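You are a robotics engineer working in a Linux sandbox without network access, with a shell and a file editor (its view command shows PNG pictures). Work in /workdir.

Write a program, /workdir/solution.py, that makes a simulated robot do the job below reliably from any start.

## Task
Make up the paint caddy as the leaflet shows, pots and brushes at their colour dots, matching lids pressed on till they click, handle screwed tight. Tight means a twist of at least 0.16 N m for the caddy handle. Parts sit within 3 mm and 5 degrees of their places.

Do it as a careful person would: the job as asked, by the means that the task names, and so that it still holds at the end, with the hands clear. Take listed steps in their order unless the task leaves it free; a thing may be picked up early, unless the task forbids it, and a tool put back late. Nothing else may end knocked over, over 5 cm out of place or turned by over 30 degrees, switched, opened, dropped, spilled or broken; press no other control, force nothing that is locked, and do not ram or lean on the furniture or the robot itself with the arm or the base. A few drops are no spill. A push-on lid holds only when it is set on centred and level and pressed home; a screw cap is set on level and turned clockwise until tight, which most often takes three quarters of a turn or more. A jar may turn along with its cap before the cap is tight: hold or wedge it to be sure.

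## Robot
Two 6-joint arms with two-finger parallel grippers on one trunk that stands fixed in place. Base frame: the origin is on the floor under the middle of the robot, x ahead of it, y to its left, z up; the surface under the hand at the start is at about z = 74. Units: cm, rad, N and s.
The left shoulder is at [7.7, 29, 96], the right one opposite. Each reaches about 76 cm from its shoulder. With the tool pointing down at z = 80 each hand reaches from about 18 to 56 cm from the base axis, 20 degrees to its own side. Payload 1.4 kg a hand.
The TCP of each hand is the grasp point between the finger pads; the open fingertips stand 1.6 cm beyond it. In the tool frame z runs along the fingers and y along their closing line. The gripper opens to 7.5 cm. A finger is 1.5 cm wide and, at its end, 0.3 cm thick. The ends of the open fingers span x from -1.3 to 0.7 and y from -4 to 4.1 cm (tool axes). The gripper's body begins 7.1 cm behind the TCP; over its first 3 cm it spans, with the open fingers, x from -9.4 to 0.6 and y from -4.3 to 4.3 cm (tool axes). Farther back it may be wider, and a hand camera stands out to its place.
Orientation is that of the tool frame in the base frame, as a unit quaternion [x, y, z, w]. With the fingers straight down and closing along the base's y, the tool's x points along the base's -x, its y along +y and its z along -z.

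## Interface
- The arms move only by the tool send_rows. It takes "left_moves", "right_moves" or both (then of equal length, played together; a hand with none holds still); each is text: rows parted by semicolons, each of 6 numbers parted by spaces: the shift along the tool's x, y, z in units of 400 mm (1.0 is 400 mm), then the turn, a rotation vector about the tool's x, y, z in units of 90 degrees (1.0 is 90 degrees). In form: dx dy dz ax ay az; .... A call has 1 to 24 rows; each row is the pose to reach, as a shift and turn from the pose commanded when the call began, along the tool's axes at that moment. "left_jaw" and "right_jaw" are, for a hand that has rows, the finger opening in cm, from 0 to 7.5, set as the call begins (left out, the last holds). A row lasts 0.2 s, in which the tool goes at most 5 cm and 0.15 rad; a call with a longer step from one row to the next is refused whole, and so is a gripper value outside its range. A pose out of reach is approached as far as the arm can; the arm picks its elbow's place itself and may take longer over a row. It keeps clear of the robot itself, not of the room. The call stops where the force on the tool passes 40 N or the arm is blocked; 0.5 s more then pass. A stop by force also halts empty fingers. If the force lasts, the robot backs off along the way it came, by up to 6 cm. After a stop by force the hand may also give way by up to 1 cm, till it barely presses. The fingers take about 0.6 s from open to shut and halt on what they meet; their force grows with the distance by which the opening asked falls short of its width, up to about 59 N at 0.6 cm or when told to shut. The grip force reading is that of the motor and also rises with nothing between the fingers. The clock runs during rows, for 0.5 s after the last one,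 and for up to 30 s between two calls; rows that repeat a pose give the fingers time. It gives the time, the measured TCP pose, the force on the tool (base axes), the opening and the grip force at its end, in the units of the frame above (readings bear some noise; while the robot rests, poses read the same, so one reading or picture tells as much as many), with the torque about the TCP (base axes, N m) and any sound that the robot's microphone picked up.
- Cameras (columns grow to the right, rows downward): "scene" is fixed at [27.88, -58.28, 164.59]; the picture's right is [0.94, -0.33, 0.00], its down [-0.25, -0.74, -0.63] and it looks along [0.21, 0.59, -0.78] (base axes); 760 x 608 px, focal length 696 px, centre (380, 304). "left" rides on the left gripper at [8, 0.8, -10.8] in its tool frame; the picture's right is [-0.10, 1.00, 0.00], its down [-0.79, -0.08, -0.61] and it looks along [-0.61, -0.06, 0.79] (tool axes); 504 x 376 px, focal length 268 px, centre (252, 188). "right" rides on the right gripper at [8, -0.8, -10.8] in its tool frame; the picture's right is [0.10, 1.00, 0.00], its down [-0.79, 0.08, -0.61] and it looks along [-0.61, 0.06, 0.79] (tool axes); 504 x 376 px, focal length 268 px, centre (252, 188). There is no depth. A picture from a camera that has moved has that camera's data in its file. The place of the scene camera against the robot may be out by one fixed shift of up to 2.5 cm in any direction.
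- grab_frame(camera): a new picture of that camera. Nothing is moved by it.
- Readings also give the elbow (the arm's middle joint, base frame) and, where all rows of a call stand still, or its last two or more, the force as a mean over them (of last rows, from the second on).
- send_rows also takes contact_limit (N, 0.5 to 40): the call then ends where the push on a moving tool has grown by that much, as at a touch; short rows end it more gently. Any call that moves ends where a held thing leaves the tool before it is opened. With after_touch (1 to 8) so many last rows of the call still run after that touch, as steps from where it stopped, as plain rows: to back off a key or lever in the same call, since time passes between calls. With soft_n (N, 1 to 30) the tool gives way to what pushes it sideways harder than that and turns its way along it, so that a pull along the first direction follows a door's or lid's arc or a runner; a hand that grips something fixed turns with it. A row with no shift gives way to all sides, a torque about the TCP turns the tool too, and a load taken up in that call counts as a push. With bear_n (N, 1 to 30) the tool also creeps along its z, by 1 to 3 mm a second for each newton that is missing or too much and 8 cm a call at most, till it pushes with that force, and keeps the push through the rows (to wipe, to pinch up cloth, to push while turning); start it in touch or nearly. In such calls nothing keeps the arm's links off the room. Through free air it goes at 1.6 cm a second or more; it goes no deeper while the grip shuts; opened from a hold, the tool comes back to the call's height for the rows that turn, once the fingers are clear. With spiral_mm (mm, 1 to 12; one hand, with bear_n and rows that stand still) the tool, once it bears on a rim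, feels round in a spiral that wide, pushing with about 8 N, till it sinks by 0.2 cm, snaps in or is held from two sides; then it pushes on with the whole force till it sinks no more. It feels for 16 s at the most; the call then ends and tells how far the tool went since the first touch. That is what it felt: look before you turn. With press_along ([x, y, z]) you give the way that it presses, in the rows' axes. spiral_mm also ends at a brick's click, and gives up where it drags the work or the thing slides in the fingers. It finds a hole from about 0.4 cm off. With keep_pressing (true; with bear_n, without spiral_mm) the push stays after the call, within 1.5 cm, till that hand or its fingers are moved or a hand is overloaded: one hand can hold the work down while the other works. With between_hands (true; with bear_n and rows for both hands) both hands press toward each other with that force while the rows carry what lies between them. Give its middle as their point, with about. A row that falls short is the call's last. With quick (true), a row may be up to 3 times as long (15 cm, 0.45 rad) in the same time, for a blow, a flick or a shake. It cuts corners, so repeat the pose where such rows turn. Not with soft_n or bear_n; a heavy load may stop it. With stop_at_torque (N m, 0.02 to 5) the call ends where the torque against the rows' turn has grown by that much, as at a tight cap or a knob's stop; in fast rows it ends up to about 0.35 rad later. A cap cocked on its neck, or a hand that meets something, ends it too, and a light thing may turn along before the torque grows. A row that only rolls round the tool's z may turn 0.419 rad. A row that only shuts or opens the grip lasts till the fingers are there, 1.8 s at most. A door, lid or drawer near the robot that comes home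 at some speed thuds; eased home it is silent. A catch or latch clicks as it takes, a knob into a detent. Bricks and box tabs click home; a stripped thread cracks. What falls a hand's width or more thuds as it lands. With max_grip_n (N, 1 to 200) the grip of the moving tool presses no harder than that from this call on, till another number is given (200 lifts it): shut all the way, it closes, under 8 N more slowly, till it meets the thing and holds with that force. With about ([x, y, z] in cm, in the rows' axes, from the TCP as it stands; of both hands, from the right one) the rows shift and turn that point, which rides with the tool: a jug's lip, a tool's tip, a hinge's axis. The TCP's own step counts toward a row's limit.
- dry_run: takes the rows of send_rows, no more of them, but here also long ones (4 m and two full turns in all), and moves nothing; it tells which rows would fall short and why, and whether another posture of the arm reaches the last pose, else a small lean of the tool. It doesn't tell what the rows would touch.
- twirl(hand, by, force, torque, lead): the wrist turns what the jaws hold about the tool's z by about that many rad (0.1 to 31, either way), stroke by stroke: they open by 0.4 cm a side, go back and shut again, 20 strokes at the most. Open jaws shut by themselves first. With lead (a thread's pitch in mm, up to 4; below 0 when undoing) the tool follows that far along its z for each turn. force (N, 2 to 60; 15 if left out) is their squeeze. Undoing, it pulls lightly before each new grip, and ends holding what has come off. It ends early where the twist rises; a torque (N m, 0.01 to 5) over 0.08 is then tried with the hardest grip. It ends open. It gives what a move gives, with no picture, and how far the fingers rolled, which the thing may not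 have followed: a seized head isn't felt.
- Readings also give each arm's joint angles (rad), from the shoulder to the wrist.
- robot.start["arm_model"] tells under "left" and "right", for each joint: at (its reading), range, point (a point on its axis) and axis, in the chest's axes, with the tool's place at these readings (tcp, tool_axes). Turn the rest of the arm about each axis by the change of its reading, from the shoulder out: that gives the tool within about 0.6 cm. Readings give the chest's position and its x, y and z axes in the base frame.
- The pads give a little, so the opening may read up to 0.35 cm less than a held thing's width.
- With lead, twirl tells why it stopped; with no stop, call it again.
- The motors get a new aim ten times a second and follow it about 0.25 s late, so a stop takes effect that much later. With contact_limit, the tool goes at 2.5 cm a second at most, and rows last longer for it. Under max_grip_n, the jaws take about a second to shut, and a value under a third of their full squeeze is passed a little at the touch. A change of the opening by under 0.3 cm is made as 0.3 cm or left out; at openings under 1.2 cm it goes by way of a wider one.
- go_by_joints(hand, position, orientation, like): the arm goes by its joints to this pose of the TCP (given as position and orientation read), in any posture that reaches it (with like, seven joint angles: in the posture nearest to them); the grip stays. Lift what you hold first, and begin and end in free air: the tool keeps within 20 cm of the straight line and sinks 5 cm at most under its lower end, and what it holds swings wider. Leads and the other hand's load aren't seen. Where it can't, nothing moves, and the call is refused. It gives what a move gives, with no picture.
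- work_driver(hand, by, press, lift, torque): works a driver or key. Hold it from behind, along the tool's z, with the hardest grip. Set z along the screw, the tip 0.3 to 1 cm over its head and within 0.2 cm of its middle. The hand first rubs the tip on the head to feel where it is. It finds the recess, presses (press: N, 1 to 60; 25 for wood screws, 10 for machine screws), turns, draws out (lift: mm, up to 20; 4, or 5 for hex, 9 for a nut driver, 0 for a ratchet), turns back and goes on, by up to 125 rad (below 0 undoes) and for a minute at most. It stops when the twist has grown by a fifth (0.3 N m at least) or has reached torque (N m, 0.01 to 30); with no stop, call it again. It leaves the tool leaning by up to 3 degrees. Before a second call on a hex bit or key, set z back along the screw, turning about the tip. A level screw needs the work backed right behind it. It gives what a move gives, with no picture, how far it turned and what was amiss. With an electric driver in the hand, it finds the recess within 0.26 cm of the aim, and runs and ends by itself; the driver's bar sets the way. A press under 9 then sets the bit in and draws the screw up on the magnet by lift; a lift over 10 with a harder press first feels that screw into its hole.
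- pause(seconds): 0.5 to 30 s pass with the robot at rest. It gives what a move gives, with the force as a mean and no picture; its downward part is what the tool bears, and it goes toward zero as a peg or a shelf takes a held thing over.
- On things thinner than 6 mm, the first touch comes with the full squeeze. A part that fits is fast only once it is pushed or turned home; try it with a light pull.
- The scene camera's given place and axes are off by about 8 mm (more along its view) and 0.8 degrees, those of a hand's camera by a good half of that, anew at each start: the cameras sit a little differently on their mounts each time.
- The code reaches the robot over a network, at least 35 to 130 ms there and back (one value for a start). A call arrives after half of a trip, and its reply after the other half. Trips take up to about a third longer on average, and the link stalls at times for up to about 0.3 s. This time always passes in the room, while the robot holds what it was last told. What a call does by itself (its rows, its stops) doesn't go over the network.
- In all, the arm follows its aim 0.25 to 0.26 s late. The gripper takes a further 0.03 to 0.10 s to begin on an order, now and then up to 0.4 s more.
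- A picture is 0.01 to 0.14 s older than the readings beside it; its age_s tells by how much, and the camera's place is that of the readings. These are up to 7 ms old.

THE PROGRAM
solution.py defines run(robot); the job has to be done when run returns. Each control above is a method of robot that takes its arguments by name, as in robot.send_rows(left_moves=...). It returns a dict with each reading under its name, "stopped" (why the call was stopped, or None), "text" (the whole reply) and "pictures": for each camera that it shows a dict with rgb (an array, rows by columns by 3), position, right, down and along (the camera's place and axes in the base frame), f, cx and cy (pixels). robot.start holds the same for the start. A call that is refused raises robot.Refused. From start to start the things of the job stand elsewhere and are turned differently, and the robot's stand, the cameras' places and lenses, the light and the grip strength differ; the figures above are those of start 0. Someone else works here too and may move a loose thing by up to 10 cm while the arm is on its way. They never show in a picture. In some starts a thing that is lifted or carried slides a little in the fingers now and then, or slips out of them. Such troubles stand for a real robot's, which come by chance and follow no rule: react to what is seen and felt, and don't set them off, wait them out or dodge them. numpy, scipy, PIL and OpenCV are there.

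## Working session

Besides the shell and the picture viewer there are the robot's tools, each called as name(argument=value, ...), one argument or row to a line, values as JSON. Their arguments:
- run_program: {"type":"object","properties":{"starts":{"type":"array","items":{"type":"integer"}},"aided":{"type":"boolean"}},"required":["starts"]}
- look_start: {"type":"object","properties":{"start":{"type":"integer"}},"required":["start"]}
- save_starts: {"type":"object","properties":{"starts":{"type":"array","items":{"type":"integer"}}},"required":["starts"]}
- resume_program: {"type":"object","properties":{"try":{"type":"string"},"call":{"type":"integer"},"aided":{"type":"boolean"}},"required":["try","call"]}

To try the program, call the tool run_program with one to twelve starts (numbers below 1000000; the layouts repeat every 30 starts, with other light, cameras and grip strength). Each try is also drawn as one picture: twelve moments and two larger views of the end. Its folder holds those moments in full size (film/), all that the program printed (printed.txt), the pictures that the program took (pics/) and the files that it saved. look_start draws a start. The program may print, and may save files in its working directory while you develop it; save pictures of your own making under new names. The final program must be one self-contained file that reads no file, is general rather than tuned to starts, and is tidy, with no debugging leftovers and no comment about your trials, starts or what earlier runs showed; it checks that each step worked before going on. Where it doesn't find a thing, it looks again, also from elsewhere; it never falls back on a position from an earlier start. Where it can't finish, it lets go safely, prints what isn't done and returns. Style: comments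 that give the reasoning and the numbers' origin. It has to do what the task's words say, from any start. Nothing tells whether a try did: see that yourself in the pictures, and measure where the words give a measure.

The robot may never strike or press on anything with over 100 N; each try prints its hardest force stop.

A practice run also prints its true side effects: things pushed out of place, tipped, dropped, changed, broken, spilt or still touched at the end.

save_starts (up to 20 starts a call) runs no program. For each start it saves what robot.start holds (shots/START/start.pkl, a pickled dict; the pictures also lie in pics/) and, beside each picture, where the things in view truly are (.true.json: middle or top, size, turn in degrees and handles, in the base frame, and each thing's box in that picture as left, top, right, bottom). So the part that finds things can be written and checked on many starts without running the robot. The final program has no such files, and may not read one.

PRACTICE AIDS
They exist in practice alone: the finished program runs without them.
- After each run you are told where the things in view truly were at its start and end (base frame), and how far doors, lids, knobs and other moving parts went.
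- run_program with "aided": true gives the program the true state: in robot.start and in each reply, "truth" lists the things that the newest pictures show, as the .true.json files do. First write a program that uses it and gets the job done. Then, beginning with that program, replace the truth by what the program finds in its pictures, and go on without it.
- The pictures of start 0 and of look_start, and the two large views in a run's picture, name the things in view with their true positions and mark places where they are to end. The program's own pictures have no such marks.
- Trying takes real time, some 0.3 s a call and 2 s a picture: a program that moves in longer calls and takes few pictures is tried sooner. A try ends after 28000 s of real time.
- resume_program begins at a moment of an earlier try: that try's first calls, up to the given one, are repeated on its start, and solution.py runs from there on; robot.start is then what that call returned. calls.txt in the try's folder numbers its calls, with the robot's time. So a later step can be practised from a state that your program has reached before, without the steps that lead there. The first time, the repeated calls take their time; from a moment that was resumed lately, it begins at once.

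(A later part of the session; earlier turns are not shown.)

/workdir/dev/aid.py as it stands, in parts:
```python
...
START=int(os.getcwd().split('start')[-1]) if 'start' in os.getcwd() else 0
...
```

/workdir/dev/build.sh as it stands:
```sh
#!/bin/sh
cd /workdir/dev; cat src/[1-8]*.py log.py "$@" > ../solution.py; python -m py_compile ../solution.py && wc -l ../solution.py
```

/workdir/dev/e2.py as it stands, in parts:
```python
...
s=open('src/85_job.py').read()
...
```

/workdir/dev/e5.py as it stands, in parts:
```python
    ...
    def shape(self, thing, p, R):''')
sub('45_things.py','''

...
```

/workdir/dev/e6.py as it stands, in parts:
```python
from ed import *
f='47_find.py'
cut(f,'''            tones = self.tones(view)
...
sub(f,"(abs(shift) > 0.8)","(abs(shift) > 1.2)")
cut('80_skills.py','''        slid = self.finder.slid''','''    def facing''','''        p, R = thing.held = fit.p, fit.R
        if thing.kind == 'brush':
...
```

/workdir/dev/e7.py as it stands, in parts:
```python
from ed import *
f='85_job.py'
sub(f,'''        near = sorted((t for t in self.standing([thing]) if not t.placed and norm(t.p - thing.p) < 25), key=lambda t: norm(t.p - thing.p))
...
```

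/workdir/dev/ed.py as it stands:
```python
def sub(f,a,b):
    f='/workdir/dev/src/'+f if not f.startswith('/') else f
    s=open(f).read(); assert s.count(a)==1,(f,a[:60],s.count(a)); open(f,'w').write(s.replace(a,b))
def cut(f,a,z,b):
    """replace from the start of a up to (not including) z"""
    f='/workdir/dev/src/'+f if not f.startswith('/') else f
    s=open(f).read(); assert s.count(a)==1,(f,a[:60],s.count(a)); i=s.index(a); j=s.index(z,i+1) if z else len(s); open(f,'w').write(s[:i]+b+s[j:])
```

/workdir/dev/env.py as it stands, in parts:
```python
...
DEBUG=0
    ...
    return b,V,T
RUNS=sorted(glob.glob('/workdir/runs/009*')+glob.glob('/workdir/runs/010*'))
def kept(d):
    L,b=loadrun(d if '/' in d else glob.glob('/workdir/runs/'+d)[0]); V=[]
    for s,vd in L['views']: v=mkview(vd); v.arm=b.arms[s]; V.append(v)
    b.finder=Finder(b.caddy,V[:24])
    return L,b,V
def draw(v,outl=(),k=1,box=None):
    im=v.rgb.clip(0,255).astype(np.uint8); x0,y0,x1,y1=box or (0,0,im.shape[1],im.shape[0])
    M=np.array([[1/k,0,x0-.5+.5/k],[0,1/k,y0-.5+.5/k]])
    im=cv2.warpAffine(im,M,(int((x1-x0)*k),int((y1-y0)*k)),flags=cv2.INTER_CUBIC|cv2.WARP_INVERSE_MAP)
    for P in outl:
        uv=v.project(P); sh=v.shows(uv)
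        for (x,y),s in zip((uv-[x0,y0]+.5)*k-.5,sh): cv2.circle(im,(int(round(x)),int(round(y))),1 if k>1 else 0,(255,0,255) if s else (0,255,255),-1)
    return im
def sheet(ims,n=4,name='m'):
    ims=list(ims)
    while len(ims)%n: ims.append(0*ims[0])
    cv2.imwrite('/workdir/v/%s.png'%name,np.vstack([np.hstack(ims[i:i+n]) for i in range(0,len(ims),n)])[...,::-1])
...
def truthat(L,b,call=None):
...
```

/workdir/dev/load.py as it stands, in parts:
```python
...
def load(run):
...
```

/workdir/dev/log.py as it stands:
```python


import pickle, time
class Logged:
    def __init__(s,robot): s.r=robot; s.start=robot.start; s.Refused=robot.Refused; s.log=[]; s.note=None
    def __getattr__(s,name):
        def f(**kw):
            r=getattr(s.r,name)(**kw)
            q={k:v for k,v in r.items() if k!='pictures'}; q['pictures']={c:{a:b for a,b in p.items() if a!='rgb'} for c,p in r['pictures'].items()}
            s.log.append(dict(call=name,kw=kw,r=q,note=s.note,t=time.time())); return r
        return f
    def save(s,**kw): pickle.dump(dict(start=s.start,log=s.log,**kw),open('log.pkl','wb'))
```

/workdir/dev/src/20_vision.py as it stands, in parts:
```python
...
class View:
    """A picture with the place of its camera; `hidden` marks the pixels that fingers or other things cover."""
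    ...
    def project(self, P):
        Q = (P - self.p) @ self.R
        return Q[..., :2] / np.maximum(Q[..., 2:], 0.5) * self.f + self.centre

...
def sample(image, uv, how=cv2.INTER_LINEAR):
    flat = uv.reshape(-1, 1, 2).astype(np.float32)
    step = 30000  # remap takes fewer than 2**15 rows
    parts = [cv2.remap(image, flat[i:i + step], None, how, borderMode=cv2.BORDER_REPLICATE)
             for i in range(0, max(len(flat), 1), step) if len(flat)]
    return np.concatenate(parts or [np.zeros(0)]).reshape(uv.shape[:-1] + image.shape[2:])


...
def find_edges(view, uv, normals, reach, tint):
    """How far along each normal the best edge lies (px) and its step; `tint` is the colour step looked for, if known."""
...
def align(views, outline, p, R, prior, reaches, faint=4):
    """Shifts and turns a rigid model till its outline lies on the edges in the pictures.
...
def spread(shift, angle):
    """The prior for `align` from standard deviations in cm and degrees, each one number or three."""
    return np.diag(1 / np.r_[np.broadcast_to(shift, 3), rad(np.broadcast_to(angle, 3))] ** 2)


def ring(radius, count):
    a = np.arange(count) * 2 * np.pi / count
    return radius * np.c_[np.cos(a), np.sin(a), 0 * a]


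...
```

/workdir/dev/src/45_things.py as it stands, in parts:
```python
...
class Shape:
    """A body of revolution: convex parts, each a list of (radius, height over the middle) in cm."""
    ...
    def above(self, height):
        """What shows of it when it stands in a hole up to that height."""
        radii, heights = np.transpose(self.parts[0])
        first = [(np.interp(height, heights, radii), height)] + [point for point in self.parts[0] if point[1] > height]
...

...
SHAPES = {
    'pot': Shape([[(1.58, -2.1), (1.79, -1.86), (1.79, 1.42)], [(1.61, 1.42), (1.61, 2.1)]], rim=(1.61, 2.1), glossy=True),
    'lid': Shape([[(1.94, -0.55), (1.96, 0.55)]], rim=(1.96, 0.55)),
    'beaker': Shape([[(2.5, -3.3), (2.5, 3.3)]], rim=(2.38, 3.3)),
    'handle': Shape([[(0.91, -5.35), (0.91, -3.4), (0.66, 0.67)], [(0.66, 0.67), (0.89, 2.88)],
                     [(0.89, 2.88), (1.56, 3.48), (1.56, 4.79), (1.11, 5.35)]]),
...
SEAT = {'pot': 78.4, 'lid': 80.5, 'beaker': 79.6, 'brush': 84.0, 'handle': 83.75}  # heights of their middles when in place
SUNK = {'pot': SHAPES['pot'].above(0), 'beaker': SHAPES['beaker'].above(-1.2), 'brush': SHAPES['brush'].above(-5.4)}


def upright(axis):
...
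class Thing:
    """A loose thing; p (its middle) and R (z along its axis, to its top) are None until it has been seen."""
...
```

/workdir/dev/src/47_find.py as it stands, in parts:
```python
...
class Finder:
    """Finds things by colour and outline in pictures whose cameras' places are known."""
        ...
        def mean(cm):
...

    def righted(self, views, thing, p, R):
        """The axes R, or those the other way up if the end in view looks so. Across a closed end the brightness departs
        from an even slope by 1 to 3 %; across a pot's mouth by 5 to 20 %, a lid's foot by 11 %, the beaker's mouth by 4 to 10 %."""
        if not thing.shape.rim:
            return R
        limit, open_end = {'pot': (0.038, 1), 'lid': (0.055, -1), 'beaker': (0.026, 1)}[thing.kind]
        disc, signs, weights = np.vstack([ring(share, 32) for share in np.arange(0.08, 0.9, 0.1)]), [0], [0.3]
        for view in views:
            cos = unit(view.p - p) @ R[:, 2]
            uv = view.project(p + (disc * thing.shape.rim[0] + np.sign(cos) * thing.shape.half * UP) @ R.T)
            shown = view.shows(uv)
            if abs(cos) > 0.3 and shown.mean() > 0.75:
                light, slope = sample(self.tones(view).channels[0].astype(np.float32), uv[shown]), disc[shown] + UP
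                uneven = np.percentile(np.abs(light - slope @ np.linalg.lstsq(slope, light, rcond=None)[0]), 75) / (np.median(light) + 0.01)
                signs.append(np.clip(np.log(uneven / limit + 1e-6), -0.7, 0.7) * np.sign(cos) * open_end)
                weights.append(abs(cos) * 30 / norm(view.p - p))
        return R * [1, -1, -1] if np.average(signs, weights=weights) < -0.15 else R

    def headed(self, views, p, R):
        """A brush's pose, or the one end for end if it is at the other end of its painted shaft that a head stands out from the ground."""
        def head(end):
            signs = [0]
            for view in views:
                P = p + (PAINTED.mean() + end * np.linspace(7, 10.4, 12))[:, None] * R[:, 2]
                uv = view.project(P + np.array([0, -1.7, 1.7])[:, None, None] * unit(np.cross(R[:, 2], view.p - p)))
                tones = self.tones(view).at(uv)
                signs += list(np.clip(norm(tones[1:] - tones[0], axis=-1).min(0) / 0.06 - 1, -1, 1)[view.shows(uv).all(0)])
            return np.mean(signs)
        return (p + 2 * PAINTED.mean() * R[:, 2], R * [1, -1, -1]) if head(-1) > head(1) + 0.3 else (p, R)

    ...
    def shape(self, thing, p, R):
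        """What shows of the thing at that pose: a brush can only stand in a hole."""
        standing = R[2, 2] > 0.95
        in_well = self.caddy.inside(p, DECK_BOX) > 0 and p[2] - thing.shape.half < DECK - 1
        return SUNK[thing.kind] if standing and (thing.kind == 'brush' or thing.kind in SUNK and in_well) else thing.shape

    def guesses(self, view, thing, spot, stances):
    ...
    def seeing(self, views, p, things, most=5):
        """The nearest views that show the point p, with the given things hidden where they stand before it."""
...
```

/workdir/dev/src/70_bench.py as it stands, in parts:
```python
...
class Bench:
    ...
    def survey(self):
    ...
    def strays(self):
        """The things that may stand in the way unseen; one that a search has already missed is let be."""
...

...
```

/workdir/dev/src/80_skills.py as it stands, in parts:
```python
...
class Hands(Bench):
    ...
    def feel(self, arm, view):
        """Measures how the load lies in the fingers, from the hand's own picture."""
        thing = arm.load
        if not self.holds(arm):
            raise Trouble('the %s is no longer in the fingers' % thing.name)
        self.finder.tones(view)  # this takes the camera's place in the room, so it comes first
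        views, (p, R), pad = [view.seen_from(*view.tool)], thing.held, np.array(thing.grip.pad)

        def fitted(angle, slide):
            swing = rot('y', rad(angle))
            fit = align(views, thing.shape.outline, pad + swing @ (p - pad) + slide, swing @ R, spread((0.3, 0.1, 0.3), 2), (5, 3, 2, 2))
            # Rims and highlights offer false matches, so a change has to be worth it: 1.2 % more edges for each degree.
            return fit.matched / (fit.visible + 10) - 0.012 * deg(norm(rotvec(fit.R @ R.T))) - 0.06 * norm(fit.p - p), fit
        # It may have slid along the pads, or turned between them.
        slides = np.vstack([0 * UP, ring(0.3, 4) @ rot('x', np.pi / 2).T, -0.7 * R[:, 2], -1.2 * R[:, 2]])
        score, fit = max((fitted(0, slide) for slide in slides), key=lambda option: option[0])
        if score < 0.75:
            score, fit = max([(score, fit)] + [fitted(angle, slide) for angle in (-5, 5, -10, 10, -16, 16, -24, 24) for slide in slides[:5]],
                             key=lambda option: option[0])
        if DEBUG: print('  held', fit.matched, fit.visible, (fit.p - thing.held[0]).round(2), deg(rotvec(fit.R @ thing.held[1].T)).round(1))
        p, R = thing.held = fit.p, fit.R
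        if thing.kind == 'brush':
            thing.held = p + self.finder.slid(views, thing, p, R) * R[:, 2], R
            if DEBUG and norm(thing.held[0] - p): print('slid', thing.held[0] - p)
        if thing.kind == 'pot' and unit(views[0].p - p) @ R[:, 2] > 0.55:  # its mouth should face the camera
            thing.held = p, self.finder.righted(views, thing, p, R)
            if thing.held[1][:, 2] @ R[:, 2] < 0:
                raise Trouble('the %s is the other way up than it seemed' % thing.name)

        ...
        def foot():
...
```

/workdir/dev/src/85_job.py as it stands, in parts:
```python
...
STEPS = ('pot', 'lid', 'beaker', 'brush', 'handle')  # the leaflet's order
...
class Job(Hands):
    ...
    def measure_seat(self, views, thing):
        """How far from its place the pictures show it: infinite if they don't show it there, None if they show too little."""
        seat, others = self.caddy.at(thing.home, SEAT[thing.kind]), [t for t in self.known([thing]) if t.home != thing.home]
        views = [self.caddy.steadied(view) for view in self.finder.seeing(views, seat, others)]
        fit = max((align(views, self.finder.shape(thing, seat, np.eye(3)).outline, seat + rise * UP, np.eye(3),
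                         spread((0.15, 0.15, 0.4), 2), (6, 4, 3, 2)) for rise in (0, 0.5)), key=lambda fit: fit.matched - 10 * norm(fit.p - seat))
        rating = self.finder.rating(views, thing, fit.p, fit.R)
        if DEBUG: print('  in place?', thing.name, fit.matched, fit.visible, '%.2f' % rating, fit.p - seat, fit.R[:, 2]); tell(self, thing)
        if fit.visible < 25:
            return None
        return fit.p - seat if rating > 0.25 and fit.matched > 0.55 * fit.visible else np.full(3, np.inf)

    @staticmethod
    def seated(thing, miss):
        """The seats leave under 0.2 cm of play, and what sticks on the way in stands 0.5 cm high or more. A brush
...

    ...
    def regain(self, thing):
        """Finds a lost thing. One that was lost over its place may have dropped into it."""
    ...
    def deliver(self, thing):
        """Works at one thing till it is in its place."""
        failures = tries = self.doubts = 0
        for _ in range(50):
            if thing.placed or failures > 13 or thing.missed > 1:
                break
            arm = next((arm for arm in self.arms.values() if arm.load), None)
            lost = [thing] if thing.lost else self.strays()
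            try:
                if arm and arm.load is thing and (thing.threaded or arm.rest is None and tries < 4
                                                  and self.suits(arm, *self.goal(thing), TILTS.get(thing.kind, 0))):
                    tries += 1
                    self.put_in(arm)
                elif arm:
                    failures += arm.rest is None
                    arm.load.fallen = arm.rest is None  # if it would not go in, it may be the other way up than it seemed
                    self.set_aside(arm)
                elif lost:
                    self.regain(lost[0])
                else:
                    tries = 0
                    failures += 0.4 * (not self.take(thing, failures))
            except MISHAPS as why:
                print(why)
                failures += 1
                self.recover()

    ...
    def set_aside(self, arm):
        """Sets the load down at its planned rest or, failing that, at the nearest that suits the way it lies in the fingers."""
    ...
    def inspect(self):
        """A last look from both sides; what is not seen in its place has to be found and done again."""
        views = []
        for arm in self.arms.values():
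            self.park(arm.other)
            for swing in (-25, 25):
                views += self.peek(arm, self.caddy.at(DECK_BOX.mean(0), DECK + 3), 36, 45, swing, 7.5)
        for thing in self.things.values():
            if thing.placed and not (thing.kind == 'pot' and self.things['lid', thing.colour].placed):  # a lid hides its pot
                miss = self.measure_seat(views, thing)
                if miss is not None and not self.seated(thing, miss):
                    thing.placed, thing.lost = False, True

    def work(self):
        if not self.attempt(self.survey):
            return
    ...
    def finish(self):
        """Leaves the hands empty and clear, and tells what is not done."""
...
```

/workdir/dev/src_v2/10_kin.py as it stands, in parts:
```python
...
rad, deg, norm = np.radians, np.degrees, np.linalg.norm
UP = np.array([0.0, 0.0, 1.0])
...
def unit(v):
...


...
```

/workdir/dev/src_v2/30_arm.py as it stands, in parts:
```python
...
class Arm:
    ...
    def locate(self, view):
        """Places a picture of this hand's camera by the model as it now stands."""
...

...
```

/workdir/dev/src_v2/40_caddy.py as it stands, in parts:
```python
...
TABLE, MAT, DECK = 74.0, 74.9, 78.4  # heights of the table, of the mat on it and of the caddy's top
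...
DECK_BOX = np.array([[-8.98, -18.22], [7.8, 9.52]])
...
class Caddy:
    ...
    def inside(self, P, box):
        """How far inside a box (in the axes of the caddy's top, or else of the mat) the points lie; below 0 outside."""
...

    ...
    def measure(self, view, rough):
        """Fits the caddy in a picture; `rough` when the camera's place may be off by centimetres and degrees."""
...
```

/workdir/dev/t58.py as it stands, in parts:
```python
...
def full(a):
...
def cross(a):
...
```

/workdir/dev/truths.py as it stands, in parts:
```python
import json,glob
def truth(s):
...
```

```bash
cd /workdir/dev; python - <<'E'
import pickle,numpy as np
rows=pickle.load(open('t81.pkl','rb'))
for x in rows:
    if x[5]<-.3 and x[3] not in('black','white'): print(x[0],x[1],x[2],x[3],np.round(x[4:7],2),round(x[8],3))
E
```

```text
146 18 pot red [ 3.000e-02 -3.900e-01  4.443e+01] 0.068
147 18 pot red [ 4.000e-02 -3.500e-01  4.422e+01] 0.076
147 28 pot red [ 1.000e-02 -4.700e-01  1.706e+01] 0.01
149 24 pot red [ 0.   -0.33 19.  ] 0.088
149 20 pot red [ 0.   -0.4  34.32] 0.052
153 28 pot yellow [ 0.09 -0.4  17.44] 0.065
153 3 pot yellow [ 0.09 -0.32 43.24] 0.055
153 18 pot yellow [ 0.09 -0.37 39.33] 0.043
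153 19 pot yellow [ 0.09 -0.38 42.06] 0.049
151 238 beaker grey [ 0.48 -0.37 17.16] 0.07
152 28 pot yellow [ 1.000e-02 -3.100e-01  1.786e+01] 0.072
152 18 pot yellow [ 1.00e-02 -4.20e-01  3.89e+01] 0.039
152 19 pot yellow [ 1.000e-02 -5.000e-01  4.198e+01] 0.031
155 24 pot red [ 0.03 -0.48 17.97] 0.015
155 21 pot red [ 3.000e-02 -5.900e-01  4.354e+01] 0.014
157 66 pot blue [-0.03 -0.54 18.09] 0.021
157 65 pot blue [-3.000e-02 -5.300e-01  4.012e+01] 0.038
157 63 pot blue [-3.000e-02 -6.400e-01  3.264e+01] 0.034
158 28 pot green [ 1.000e-02 -5.600e-01  2.173e+01] 0.067
158 18 pot green [ 1.000e-02 -3.400e-01  4.219e+01] 0.07
160 18 pot yellow [ 0.06 -0.38 40.54] 0.032
160 19 pot yellow [ 0.06 -0.42 41.63] 0.045
160 86 lid yellow [-1.   -0.8  31.97] 0.075
160 85 lid yellow [-1.   -0.85 33.72] 0.07
164 3 pot yellow [ 0.   -0.3  44.49] 0.053
164 18 pot yellow [ 0.   -0.54 40.16] 0.022
164 19 pot yellow [ 0.   -0.59 42.51] 0.031
164 20 pot yellow [ 0.   -0.32 40.86] 0.061
168 32 pot yellow [ 0.04 -1.   17.18] 0.014
168 31 pot yellow [ 0.04 -0.64 35.98] 0.011
168 30 pot yellow [ 0.04 -0.57 35.92] 0.012
168 54 pot blue [-0.03 -0.94 16.42] 0.01
168 53 pot blue [-3.000e-02 -7.400e-01  3.671e+01] 0.009
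168 52 pot blue [-3.000e-02 -5.400e-01  3.585e+01] 0.009
```

```bash
cd /workdir/dev; cat > t94.py <<'E'
from env import *
ims=[]
for run,col,js,ref in (('*149','red',(24,20),24),('*153','yellow',(28,18),28),('*152','yellow',(28,19),28),('*158','green',(28,18),28),('*157','blue',(66,65),66),('*155','red',(24,21),24)):
    d=[x for x in sorted(glob.glob('/workdir/runs/'+run)) if '/02' in x and x.split('/')[-1][:3] in('025','028','029')][-1]
    L,b,V=kept(d); key=('pot',col); p,R=V[ref].things[key][:2]; print(d,truthat(L,b,V[ref].call)[key]['tilt'],truthat(L,b)[key]['tilt'])
    for j in js:
        v=V[j]
        if j<24: v.arm.locate(v)
        fit=align([v],SHAPES['pot'].outline,p,R,spread(.3,1),(5,3,2,2))
        h=max(14,int(268*3.5/norm(p-v.p))); x,y=v.project(fit.p); cos=unit(v.p-p)@R[:,2]
        im=draw(v,[fit.p+(ring(1.3,24)+np.sign(cos)*2.1*UP)@fit.R.T],300/(2*h),(x-h,y-h,x+h,y+h))[:299,:299]; im=np.ascontiguousarray(im); cv2.putText(im,run+' %d %.2f'%(j,cos),(5,20),0,.7,(255,0,255),2); ims.append(im)
sheet(ims,4)
E
python t94.py
```

```text
/workdir/runs/025_start149 90 0
/workdir/runs/025_start153 90 0
/workdir/runs/028_start152 90 0
/workdir/runs/028_start158 90 0
/workdir/runs/028_start157 90 0
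/workdir/runs/028_start155 90 0
```

View /workdir/v/m.png

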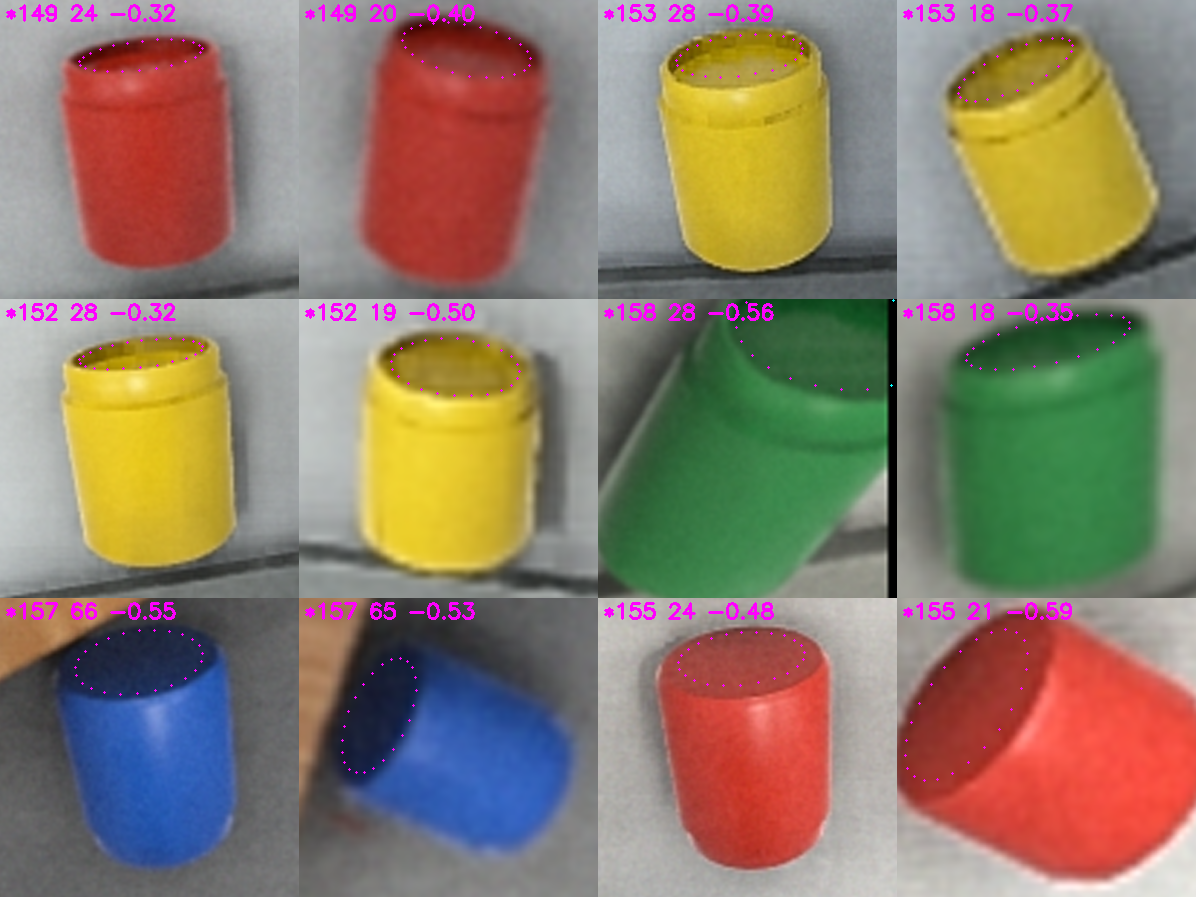

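```bash
cd /workdir/dev; cp -r src src_v3; python - <<'E'
from ed import *
cut('47_find.py','    def righted(self, views, thing, p, R):','    def headed(','''    def hollow(self, view, thing, p, R):
        """Evidence from the end in view, -1 to 1, that the thing is that way up. Across a closed end the brightness keeps to an
        even slope within 1.5 %; across a pot's mouth it departs by 3 to 11 %, a lid's foot by 7 %, the beaker's mouth by 2 to 5 %."""
        limit, open_end = {'pot': (0.022, 1), 'lid': (0.033, -1), 'beaker': (0.014, 1)}[thing.kind]
        cos, disc = unit(view.p - p) @ R[:, 2], np.vstack([ring(share, 32) for share in np.arange(0.08, 0.9, 0.1)])
        uv = view.project(p + (disc * thing.shape.rim[0] + np.sign(cos) * thing.shape.half * UP) @ R.T)
        shown = view.shows(uv)
        if abs(cos) < 0.3 or shown.mean() < 0.75:
            return 0
        light, slope = sample(self.tones(view).channels[0].astype(np.float32), uv[shown]), disc[shown] + UP
        # Grain and gloss are no fainter on dark paint, so half the mat's brightness is added to the measure.
        uneven = np.percentile(np.abs(light - slope @ np.linalg.lstsq(slope, light, rcond=None)[0]), 75) / (np.median(light) + 0.5)
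        return np.clip(1.5 * np.log(uneven / limit + 1e-6), -1, 1) * cos * open_end

    def necked(self, view, pot, p, R):
        """Such evidence from a pot's sides, which draw in by 0.15 cm at its neck and not at its foot."""
        cos, across, signs = unit(view.p - p) @ R[:, 2], unit(np.cross(R[:, 2], view.p - p)), []
        heights, shows = np.arange(-1.9, 1.95, 0.1), np.vstack(self.shape(pot, p, R).parts)[:, 1]
        for side in (-across, across):
            P = p + heights[:, None] * R[:, 2] + 1.74 * side
            uv = view.project(P)
            per_cm = (view.project(P + 0.01 * side) - uv) / 0.01
            miss, step = find_edges(view, uv, unit(per_cm), np.ceil(0.35 * norm(per_cm[0])), None)
            miss, seen = miss / norm(per_cm, axis=1), view.shows(uv) & (step > 4) & (heights > shows.min()) & (heights < shows.max())
            body = seen & (np.abs(heights) < 1.3)
            for end in (-1, 1):
                tip = seen & (end * heights > 1.65)
                if -0.25 < end * cos < 0.6 and body.sum() > 4 and tip.sum() > 1:  # else the body's own outline hides the step
                    signs.append(end * np.clip((np.median(miss[body]) - np.median(miss[tip])) / 0.075 - 1, -1, 1))
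        return np.sum(signs) / 3

    def righted(self, views, thing, p, R):
        """The axes R, or those the other way up if the pictures speak for that; near ones count most."""
        evidence = 0
        for view in views if thing.shape.rim else ():
            fit = align([view], self.shape(thing, p, R).outline, p, R, spread(0.3, 1), (5, 3, 2, 2))
            if fit.matched > 0.5 * fit.visible:
                cues = [self.hollow, self.necked] if thing.kind == 'pot' else [self.hollow]
                evidence += sum(cue(view, thing, fit.p, fit.R) for cue in cues) * 30 / norm(view.p - p)
        if DEBUG and thing.shape.rim and evidence < 0.5: print('  righted', thing.name, '%.2f' % evidence, len(views))
        return R * [1, -1, -1] if evidence < -0.2 else R

''')
sub('47_find.py','''        standing = R[2, 2] > 0.95
        in_well = self.caddy.inside(p, DECK_BOX) > 0 and p[2] - thing.shape.half < DECK - 1
        return SUNK[thing.kind] if standing and (thing.kind == 'brush' or thing.kind in SUNK and in_well) else thing.shape
''','''        sunk = SUNK if R[2, 2] > 0.95 else SUNK_HEADFIRST if R[2, 2] < -0.95 else {}
        in_well = self.caddy.inside(p, DECK_BOX) > 0 and p[2] - thing.shape.half < DECK - 1
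        return sunk.get(thing.kind, thing.shape) if in_well or thing.kind == 'brush' else thing.shape
''')
sub('45_things.py',"SHAPES['brush'].above(-5.4)}\n","SHAPES['brush'].above(-5.4)}\nSUNK_HEADFIRST = {'pot': Shape([[(1.58, -2.1), (1.79, -1.86), (1.79, 0)]]), 'beaker': Shape([[(2.5, -3.3), (2.5, 1.2)]])}\n")
sub('80_skills.py',"if thing.kind == 'pot' and unit(views[0].p - p) @ R[:, 2] > 0.55:  # its mouth should face the camera",
 "if thing.kind == 'pot' and unit(views[0].p - p) @ R[:, 2] > -0.25:  # unless its foot faces the camera and mirrors the hand")
sub('85_job.py','''        return fit.p - seat if rating > 0.25 and fit.matched > 0.55 * fit.visible else np.full(3, np.inf)
''','''        # A thin brush in shade shows little colour, so nearly all of its edges will do instead.
        there = rating > 0.25 and fit.matched > 0.55 * fit.visible or thing.kind == 'brush' and rating > 0.05 and fit.matched > 0.9 * fit.visible
        if there and thing.kind in SUNK_HEADFIRST:
            there = self.finder.righted(views, thing, fit.p, fit.R)[2, 2] > 0
        return fit.p - seat if there else np.full(3, np.inf)
''')
sub('85_job.py','''                if miss is not None and not self.seated(thing, miss):
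                    thing.placed, thing.lost = False, True
''','''                if miss is not None and not self.seated(thing, miss):
                    thing.placed, thing.lost = False, True
        for thing in self.strays():
            self.regain(thing)
''')
sub('85_job.py','''        failures = tries = self.doubts = 0
''','''        failures = tries = self.doubts = 0
        base = self.things['pot', thing.colour] if thing.kind == 'lid' else None
''')
sub('85_job.py','''                    self.set_aside(arm)
                elif lost:
                    self.regain(lost[0])
''','''                    if base and tries > 3:  # and so may its pot
                        base.placed, base.lost = False, True
                    self.set_aside(arm)
                elif lost:
                    self.regain(lost[0])
                elif base and not base.placed:
                    self.deliver(base)
                    if not base.placed:
                        break
''')
E
cat > t95.py <<'E'
from env import *
import collections
D=pickle.load(open('t92.pkl','rb'))
class T: pass
class F(Finder):
    def __init__(s): pass
    def tones(s,v): return v.tones
    def shape(s,th,p,R): return (SUNK if R[2,2]>0 else SUNK_HEADFIRST)['pot'] if s.sunk else th.shape
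f=F(); res=collections.defaultdict(list)
for o in D:
    v=View.__new__(View); v.__dict__.update(o['view']); v.rgb=v.rgb.astype(np.float32); v.tones=T(); v.tones.channels=[o['light']]
    th=Thing('pot',o['colour']); f.sunk=o['tag'] in('glance','seated'); r=[]
    for R in(o['fR'],o['fR']*[1,-1,-1]):
        fit=align([v],f.shape(th,o['fp'],R).outline,o['fp'],R,spread(.3,1),(5,3,2,2))
        r+=[c(v,th,fit.p,fit.R)*30/o['dist']*(fit.matched>.5*fit.visible) for c in(f.hollow,f.necked)]
    res[o['tag'],o['dist']>22,o['cos']>0].append(r)
    if o['dist']<22 and (r[0]+r[1]<-.2 or r[2]+r[3]>.2) and o['tag']!='seated': print(o['run'],o['j'],o['tag'],o['colour'],'%.2f'%o['cos'],np.round(r,2))
for k in sorted(res):
    r=np.array(res[k]); print(k,len(r),'right',np.percentile(r[:,0]+r[:,1],(1,5,25,50)),'wrong',np.percentile(r[:,2]+r[:,3],(99,95,75,50)),'neck',np.percentile(r[:,1],(1,5,25,50)))
E
python t95.py
```

```text
('glance', np.False_, np.False_) 2 right [1.04 1.06 1.18 1.33] wrong [-1.01 -1.03 -1.16 -1.32] neck [0.01 0.05 0.26 0.52]
('glance', np.False_, np.True_) 182 right [0.7  1.04 1.13 1.2 ] wrong [-0.9  -1.07 -1.15 -1.22] neck [0. 0. 0. 0.]
('hand', np.False_, np.False_) 3 right [1.24 1.25 1.28 1.32] wrong [-0.94 -0.97 -1.13 -1.32] neck [0. 0. 0. 0.]
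('hand', np.False_, np.True_) 368 right [0.   0.79 1.02 1.18] wrong [ 0.   -0.77 -1.02 -1.17] neck [0. 0. 0. 0.]
('lying', np.False_, np.False_) 5 right [1.23 1.34 1.85 1.92] wrong [-1.12 -1.24 -1.83 -1.94] neck [0.07 0.37 1.85 1.92]
('lying', np.False_, np.True_) 13 right [1.14 1.21 1.69 1.91] wrong [-1.17 -1.21 -1.61 -1.93] neck [1.14 1.21 1.69 1.91]
('lying', np.True_, np.False_) 10 right [-0.33 -0.27  0.31  0.67] wrong [ 0.29  0.2  -0.35 -0.69] neck [0. 0. 0. 0.]
('seated', np.False_, np.False_) 23 right [0.9  0.91 0.98 1.11] wrong [-0.9  -0.92 -1.02 -1.25] neck [0. 0. 0. 0.]
('seated', np.False_, np.True_) 648 right [-0.04  0.    0.64  1.17] wrong [ 0.   -0.02 -0.62 -1.12] neck [-0.15  0.    0.    0.41]
('seated', np.True_, np.False_) 106 right [0.   0.16 0.38 0.58] wrong [ 0.   -0.21 -0.38 -0.59] neck [0. 0. 0. 0.]
('seated', np.True_, np.True_) 871 right [-0.24  0.    0.36  0.67] wrong [ 0.25  0.   -0.34 -0.67] neck [-0.27 -0.03  0.    0.18]
('standing', np.False_, np.True_) 212 right [0.   0.64 1.06 1.14] wrong [ 0.   -0.64 -1.07 -1.15] neck [0. 0. 0. 0.]
('standing', np.True_, np.True_) 1143 right [-0.21  0.    0.29  0.48] wrong [ 0.15  0.   -0.28 -0.47] neck [-0.28 -0.    0.    0.  ]
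```

```bash
cd /workdir/dev; cat > t96.py <<'E'
from env import *
key=('beaker','grey'); rows=[]
for d in sorted(glob.glob('/workdir/runs/02[58]*')+glob.glob('/workdir/runs/031*')):
    L,b,V=kept(d); F=b.finder; th=b.things[key]; r=[]
    for j,w in enumerate(V):
        p,R,lost,pl=w.things[key]
        if not pl or (p-w.p)@w.R[:,2]<5 or norm(p-w.p)>48: continue
        K=[]
        for k,(q,A,lost,pl) in w.things.items():
            if q is not None and not lost and k!=key and not(w.load and w.load[:2]==k): o=b.things[k]; o.p,o.R=q,A; K.append(o)
        for v in F.seeing([w],p,K):
            fit=align([v],F.shape(th,p,R).outline,p,R,spread(.3,1),(5,3,2,2))
            if fit.matched>.5*fit.visible:
                e=F.hollow(v,th,fit.p,fit.R)*30/norm(v.p-p)
                if e: r.append(e)
        w.__dict__.pop('tones',0)
    print(d[-12:],np.round(r[:1]+r[-5:],2),'min %.2f'%min(r),len(r),flush=True)
E
python t96.py
```

```text
025_start142 [0.74 0.86 0.43 0.56 0.64 0.8 ] min 0.43 17
025_start143 [0.64 0.79 0.45 0.59 0.65 0.84] min 0.43 20
025_start144 [0.53 0.89 0.45 0.59 0.6  0.77] min 0.28 19
025_start145 [0.71 0.74 0.42 0.6  0.62 0.75] min 0.42 18
025_start146 [0.78 0.77 0.44 0.59 0.65 0.81] min 0.23 69
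025_start147 [0.74 0.94 0.79 0.61 0.65 0.81] min 0.28 25
025_start148 [0.77 0.9  0.43 0.46 0.65 0.78] min 0.43 20
025_start149 [0.79 0.68 0.45 0.61 0.69 0.78] min 0.22 16
025_start153 [0.62 0.42 0.45 0.58 0.61 0.77] min 0.26 21
025_start154 [0.8  0.94 0.42 0.55 0.63 0.82] min 0.42 19
028_start150 [0.78 0.8  0.44 0.58 0.62 0.8 ] min 0.28 22
028_start151 [0.61 0.86 0.44 0.57 0.59 0.75] min 0.25 27
028_start152 [0.78 0.44 0.44 0.58 0.66 0.83] min 0.44 32
028_start155 [0.82 0.86 0.43 0.56 0.68 0.86] min 0.24 37
028_start156 [0.59 0.69 0.44 0.56 0.6  0.76] min 0.44 21
028_start157 [0.33 0.74 0.45 0.59 0.7  0.76] min 0.33 30
028_start158 [0.79 1.13 1.5  0.58 0.6  0.77] min 0.35 64
028_start159 [0.64 0.78 0.44 0.58 0.62 0.78] min 0.37 41
031_start200 [0.61 1.39 1.28 0.59 0.62 0.81] min 0.28 54
031_start205 [0.79 1.05 0.45 0.59 0.71 0.78] min 0.45 30
031_start207 [0.77 1.53 1.42 0.59 0.61 0.79] min 0.29 69
```

```bash
cd /workdir/dev; cat > expL.py <<'E'
DEBUG=1
def main(b):
    real=Finder.righted; state=dict(off=START in(230,237,267))
    def righted(self,views,thing,p,R):
        if state['off'] and thing.name=='black pot':
            if R[2,2]<.7 and abs(R[2,2])<.3 and p[2]>70 and not state.get('done'):
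                A=real(self,views,thing,p,R)
                return A if A[1,2]<0 else A*[1,-1,-1]
            return R
        return real(self,views,thing,p,R)
    Finder.righted=righted
    lg=b.let_go
    def let_go(arm):
        th=arm.load; lg(arm)
        if th.name=='black pot': state['done']=True
        if th.name==('black pot' if START==230 else 'black lid'): state['off']=False
    b.let_go=let_go
    if START==267: b.work(); return b.finish()
    b.survey()
    order = sorted(b.things.values(), key=lambda t: (STEPS.index(t.kind), -t.home[0], t.home[1] * (1 if t.kind == 'pot' else -1)))
    for t in order:
        if t.kind=='pot' or t.name=='black lid': b.deliver(t); print('==',t.name,t.placed)
    b.finish()
E
./build.sh aid.py expL.py
```

```text
2397 ../solution.py
```

run_program(
  starts=[200,207,230,267],
  aided=true,
)

```text
start 200: the program ran to its end; ended at 581 s after 325 calls; force stops 0; side effects: none; picture: runs/032_start200/film.png
truly, at the start (base frame, cm): white paint pot middle [53.4, 35.8, 77.0], turned 101.0 degrees; yellow paint pot middle [44.1, 27.1, 77.0], turned -33.0 degrees; red paint pot middle [39.4, 48.0, 75.8], turned -94.0 degrees; blue paint pot middle [54.7, 30.0, 77.0], turned -90.0 degrees; green paint pot middle [30.7, 21.9, 76.1], turned -122.0 degrees; black paint pot middle [57.0, 56.7, 75.8], turned -4.0 degrees; orange paintbrush middle [61.2, -16.0, 83.3], turned -90.0 degrees; purple paintbrush middle [61.2, -12.0, 83.3], turned -90.0 degrees; teal paintbrush middle [61.2, -20.0, 83.3], turned -90.0 degrees; rinse beaker middle [70.0, -27.8, 78.2], turned 49.0 degrees; white pot lid middle [47.6, -16.2, 75.4], turned 177.0 degrees; yellow pot lid middle [55.4, -10.5, 75.4],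 turned -159.0 degrees; red pot lid middle [28.2, -15.9, 74.5], turned -14.0 degrees; blue pot lid middle [51.9, -29.3, 75.4], turned -70.0 degrees; green pot lid middle [31.3, -6.1, 74.5], turned -171.0 degrees; black pot lid middle [54.2, -20.0, 75.4], turned -90.0 degrees
truly, at the end (base frame, cm): white paint pot middle [58.9, 19.9, 78.4], turned 81.0 degrees; yellow paint pot middle [58.9, 13.4, 78.4], turned -44.0 degrees; red paint pot middle [59.0, 7.0, 78.4], turned -70.0 degrees; blue paint pot middle [50.6, 19.8, 78.4], turned -98.0 degrees; green paint pot middle [50.4, 13.4, 78.4], turned -98.0 degrees; black paint pot middle [50.6, 7.1, 78.4], turned -34.0 degrees; orange paintbrush middle [61.2, -16.0, 83.3], turned -90.0 degrees; purple paintbrush middle [61.2, -12.0, 83.3], turned -90.0 degrees; teal paintbrush middle [61.2, -20.0, 83.3], turned -90.0 degrees; rinse beaker middle [70.0, -27.8, 78.2], turned 49.0 degrees; white pot lid middle [47.6, -16.2, 75.4], turned 177.0 degrees; yellow pot lid middle [55.4, -10.5, 75.4], turned -159.0 degrees; red pot lid middle [28.2, -15.9, 74.5], turned -14.0 degrees; blue pot lid middle [51.9, -29.3, 75.4], turned -70.0 degrees; green pot lid middle [31.3, -6.1, 74.5], turned -171.0 degrees; black pot lid middle [50.6, 7.1, 80.5], turned -61.0 degrees

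start 207: the program ran to its end; ended at 556 s after 317 calls; force stops 0; side effects: none; picture: runs/032_start207/film.png
truly, at the start (base frame, cm): white paint pot middle [52.2, 39.8, 77.0], turned -140.0 degrees; yellow paint pot middle [43.9, 32.8, 77.0], turned 122.0 degrees; blue paint pot middle [52.8, 28.1, 77.0], turned 89.0 degrees; green paint pot middle [34.9, 33.4, 76.1], turned 121.0 degrees; black paint pot middle [53.1, 57.7, 75.8], turned 2.0 degrees; orange paintbrush middle [61.2, -16.0, 83.3], turned -90.0 degrees; purple paintbrush middle [61.2, -12.0, 83.3], turned -90.0 degrees; teal paintbrush middle [61.2, -20.0, 83.3], turned -90.0 degrees; rinse beaker middle [61.1, -25.5, 78.2], turned -178.0 degrees; white pot lid middle [32.2, -18.6, 74.5], turned 140.0 degrees; yellow pot lid middle [54.2, -12.0, 75.4], turned -90.0 degrees; red pot lid middle [42.3, -27.1, 75.1], turned -82.0 degrees; blue pot lid middle [52.4, -31.4, 75.4], turned -64.0 degrees; green pot lid middle [36.3, -10.6, 74.5], turned -126.0 degrees; black pot lid middle [54.2, -20.0, 75.4], turned -90.0 degrees; caddy handle middle [63.8, 41.8, 76.2], turned 46.0 degrees
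truly, at the end (base frame, cm): white paint pot middle [58.8, 19.9, 78.4], turned -162.0 degrees; yellow paint pot middle [58.8, 13.5, 78.4], turned 96.0 degrees; red paint pot middle [58.9, 7.1, 78.4], turned -172.0 degrees; blue paint pot middle [50.6, 19.9, 78.4], turned 79.0 degrees; green paint pot middle [50.5, 13.5, 78.4], turned 92.0 degrees; black paint pot middle [50.4, 6.9, 78.4], turned -68.0 degrees; orange paintbrush middle [61.2, -16.0, 83.3], turned -90.0 degrees; purple paintbrush middle [61.2, -12.0, 83.3], turned -90.0 degrees; teal paintbrush middle [61.2, -20.0, 83.3], turned -90.0 degrees; rinse beaker middle [61.1, -25.5, 78.2], turned -178.0 degrees; white pot lid middle [32.2, -18.6, 74.5], turned 140.0 degrees; yellow pot lid middle [54.2, -12.0, 75.4], turned -90.0 degrees; red pot lid middle [42.3, -27.1, 75.1], turned -82.0 degrees; blue pot lid middle [52.4, -31.4, 75.4], turned -64.0 degrees; green pot lid middle [36.3, -10.6, 74.5], turned -126.0 degrees; black pot lid middle [50.4, 6.9, 80.5], turned -53.0 degrees

start 230: the program ran to its end; ended at 705 s after 379 calls; force stops 0; side effects: none; picture: runs/032_start230/film.png
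truly, at the start (base frame, cm): white paint pot middle [53.4, 35.8, 77.0], turned 101.0 degrees; yellow paint pot middle [44.1, 27.1, 77.0], turned -33.0 degrees; red paint pot middle [39.4, 48.0, 75.8], turned -94.0 degrees; blue paint pot middle [54.7, 30.0, 77.0], turned -90.0 degrees; green paint pot middle [30.7, 21.9, 76.1], turned -122.0 degrees; black paint pot middle [57.0, 56.7, 75.8], turned -4.0 degrees; orange paintbrush middle [61.2, -16.0, 83.3], turned -90.0 degrees; purple paintbrush middle [61.2, -12.0, 83.3], turned -90.0 degrees; teal paintbrush middle [61.2, -20.0, 83.3], turned -90.0 degrees; rinse beaker middle [70.0, -27.8, 78.2], turned 49.0 degrees; white pot lid middle [47.6, -16.2, 75.4], turned 177.0 degrees; yellow pot lid middle [55.4, -10.5, 75.4], turned -159.0 degrees; red pot lid middle [28.2, -15.9, 74.5], turned -14.0 degrees; blue pot lid middle [51.9, -29.3, 75.4], turned -70.0 degrees; green pot lid middle [31.3, -6.1, 74.5], turned -171.0 degrees; black pot lid middle [54.2, -20.0, 75.4], turned -90.0 degrees
truly, at the end (base frame, cm): white paint pot middle [58.8, 19.9, 78.4], turned 124.0 degrees; yellow paint pot middle [58.9, 13.3, 78.4], turned -46.0 degrees; red paint pot middle [59.0, 7.0, 78.4], turned 99.0 degrees; blue paint pot middle [50.4, 19.8, 78.4], turned -103.0 degrees; green paint pot middle [50.4, 13.5, 78.4], turned -100.0 degrees; black paint pot middle [50.5, 7.0, 78.4], turned 74.0 degrees; orange paintbrush middle [61.2, -16.0, 83.3], turned -90.0 degrees; purple paintbrush middle [61.2, -12.0, 83.3], turned -90.0 degrees; teal paintbrush middle [61.2, -20.0, 83.3], turned -90.0 degrees; rinse beaker middle [70.0, -27.8, 78.2], turned 49.0 degrees; white pot lid middle [47.6, -16.2, 75.4], turned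 177.0 degrees; yellow pot lid middle [55.4, -10.5, 75.4], turned -159.0 degrees; red pot lid middle [28.2, -15.9, 74.5], turned -14.0 degrees; blue pot lid middle [51.9, -29.3, 75.4], turned -70.0 degrees; green pot lid middle [31.3, -6.1, 74.5], turned -171.0 degrees; black pot lid middle [50.5, 7.0, 80.5], turned -66.0 degrees

start 267: the program ran to its end; ended at 1796 s after 1046 calls; force stops 0; side effects: none; picture: runs/032_start267/film.png
truly, at the start (base frame, cm): white paint pot middle [52.2, 39.8, 77.0], turned -140.0 degrees; yellow paint pot middle [43.9, 32.8, 77.0], turned 122.0 degrees; red paint pot middle [39.6, 49.9, 75.8], turned 92.0 degrees; blue paint pot middle [52.8, 28.1, 77.0], turned 89.0 degrees; green paint pot middle [34.9, 33.4, 76.1], turned 121.0 degrees; black paint pot middle [53.1, 57.7, 75.8], turned 2.0 degrees; orange paintbrush middle [61.2, -16.0, 83.3], turned -90.0 degrees; purple paintbrush middle [61.2, -12.0, 83.3], turned -90.0 degrees; teal paintbrush middle [61.2, -20.0, 83.3], turned -90.0 degrees; rinse beaker middle [61.1, -25.5, 78.2], turned -178.0 degrees; white pot lid middle [32.2, -18.6, 74.5], turned 140.0 degrees; yellow pot lid middle [54.2, -12.0, 75.4], turned -90.0 degrees; red pot lid middle [42.3, -27.1, 75.1], turned -82.0 degrees; blue pot lid middle [52.4, -31.4, 75.4], turned -64.0 degrees; green pot lid middle [36.3, -10.6, 74.5], turned -126.0 degrees; black pot lid middle [54.2, -20.0, 75.4], turned -90.0 degrees
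truly, at the end (base frame, cm): white paint pot middle [59.0, 19.7, 78.4], turned -169.0 degrees; yellow paint pot middle [59.0, 13.3, 78.4], turned 98.0 degrees; red paint pot middle [59.0, 7.0, 78.4], turned 43.0 degrees; blue paint pot middle [50.6, 19.8, 78.4], turned 79.0 degrees; green paint pot middle [50.6, 13.4, 78.4], turned 94.0 degrees; black paint pot middle [50.6, 6.9, 78.4], turned 146.0 degrees; orange paintbrush middle [60.0, 2.4, 84.0], turned -53.0 degrees; purple paintbrush middle [60.0, -0.4, 84.0], turned -31.0 degrees; teal paintbrush middle [60.0, -3.2, 84.0], turned -24.0 degrees; rinse beaker middle [51.3, -0.6, 79.6], turned 174.0 degrees; white pot lid middle [59.0, 19.7, 80.5], turned -165.0 degrees; yellow pot lid middle [59.0, 13.3, 80.5], turned -63.0 degrees; red pot lid middle [59.0, 7.0, 80.5], turned -33.0 degrees; blue pot lid middle [50.6, 19.8, 80.5], turned -6.0 degrees; green pot lid middle [50.6, 13.4, 80.5], turned -97.0 degrees; black pot lid middle [50.6, 6.9, 80.5], turned -33.0 degrees
```

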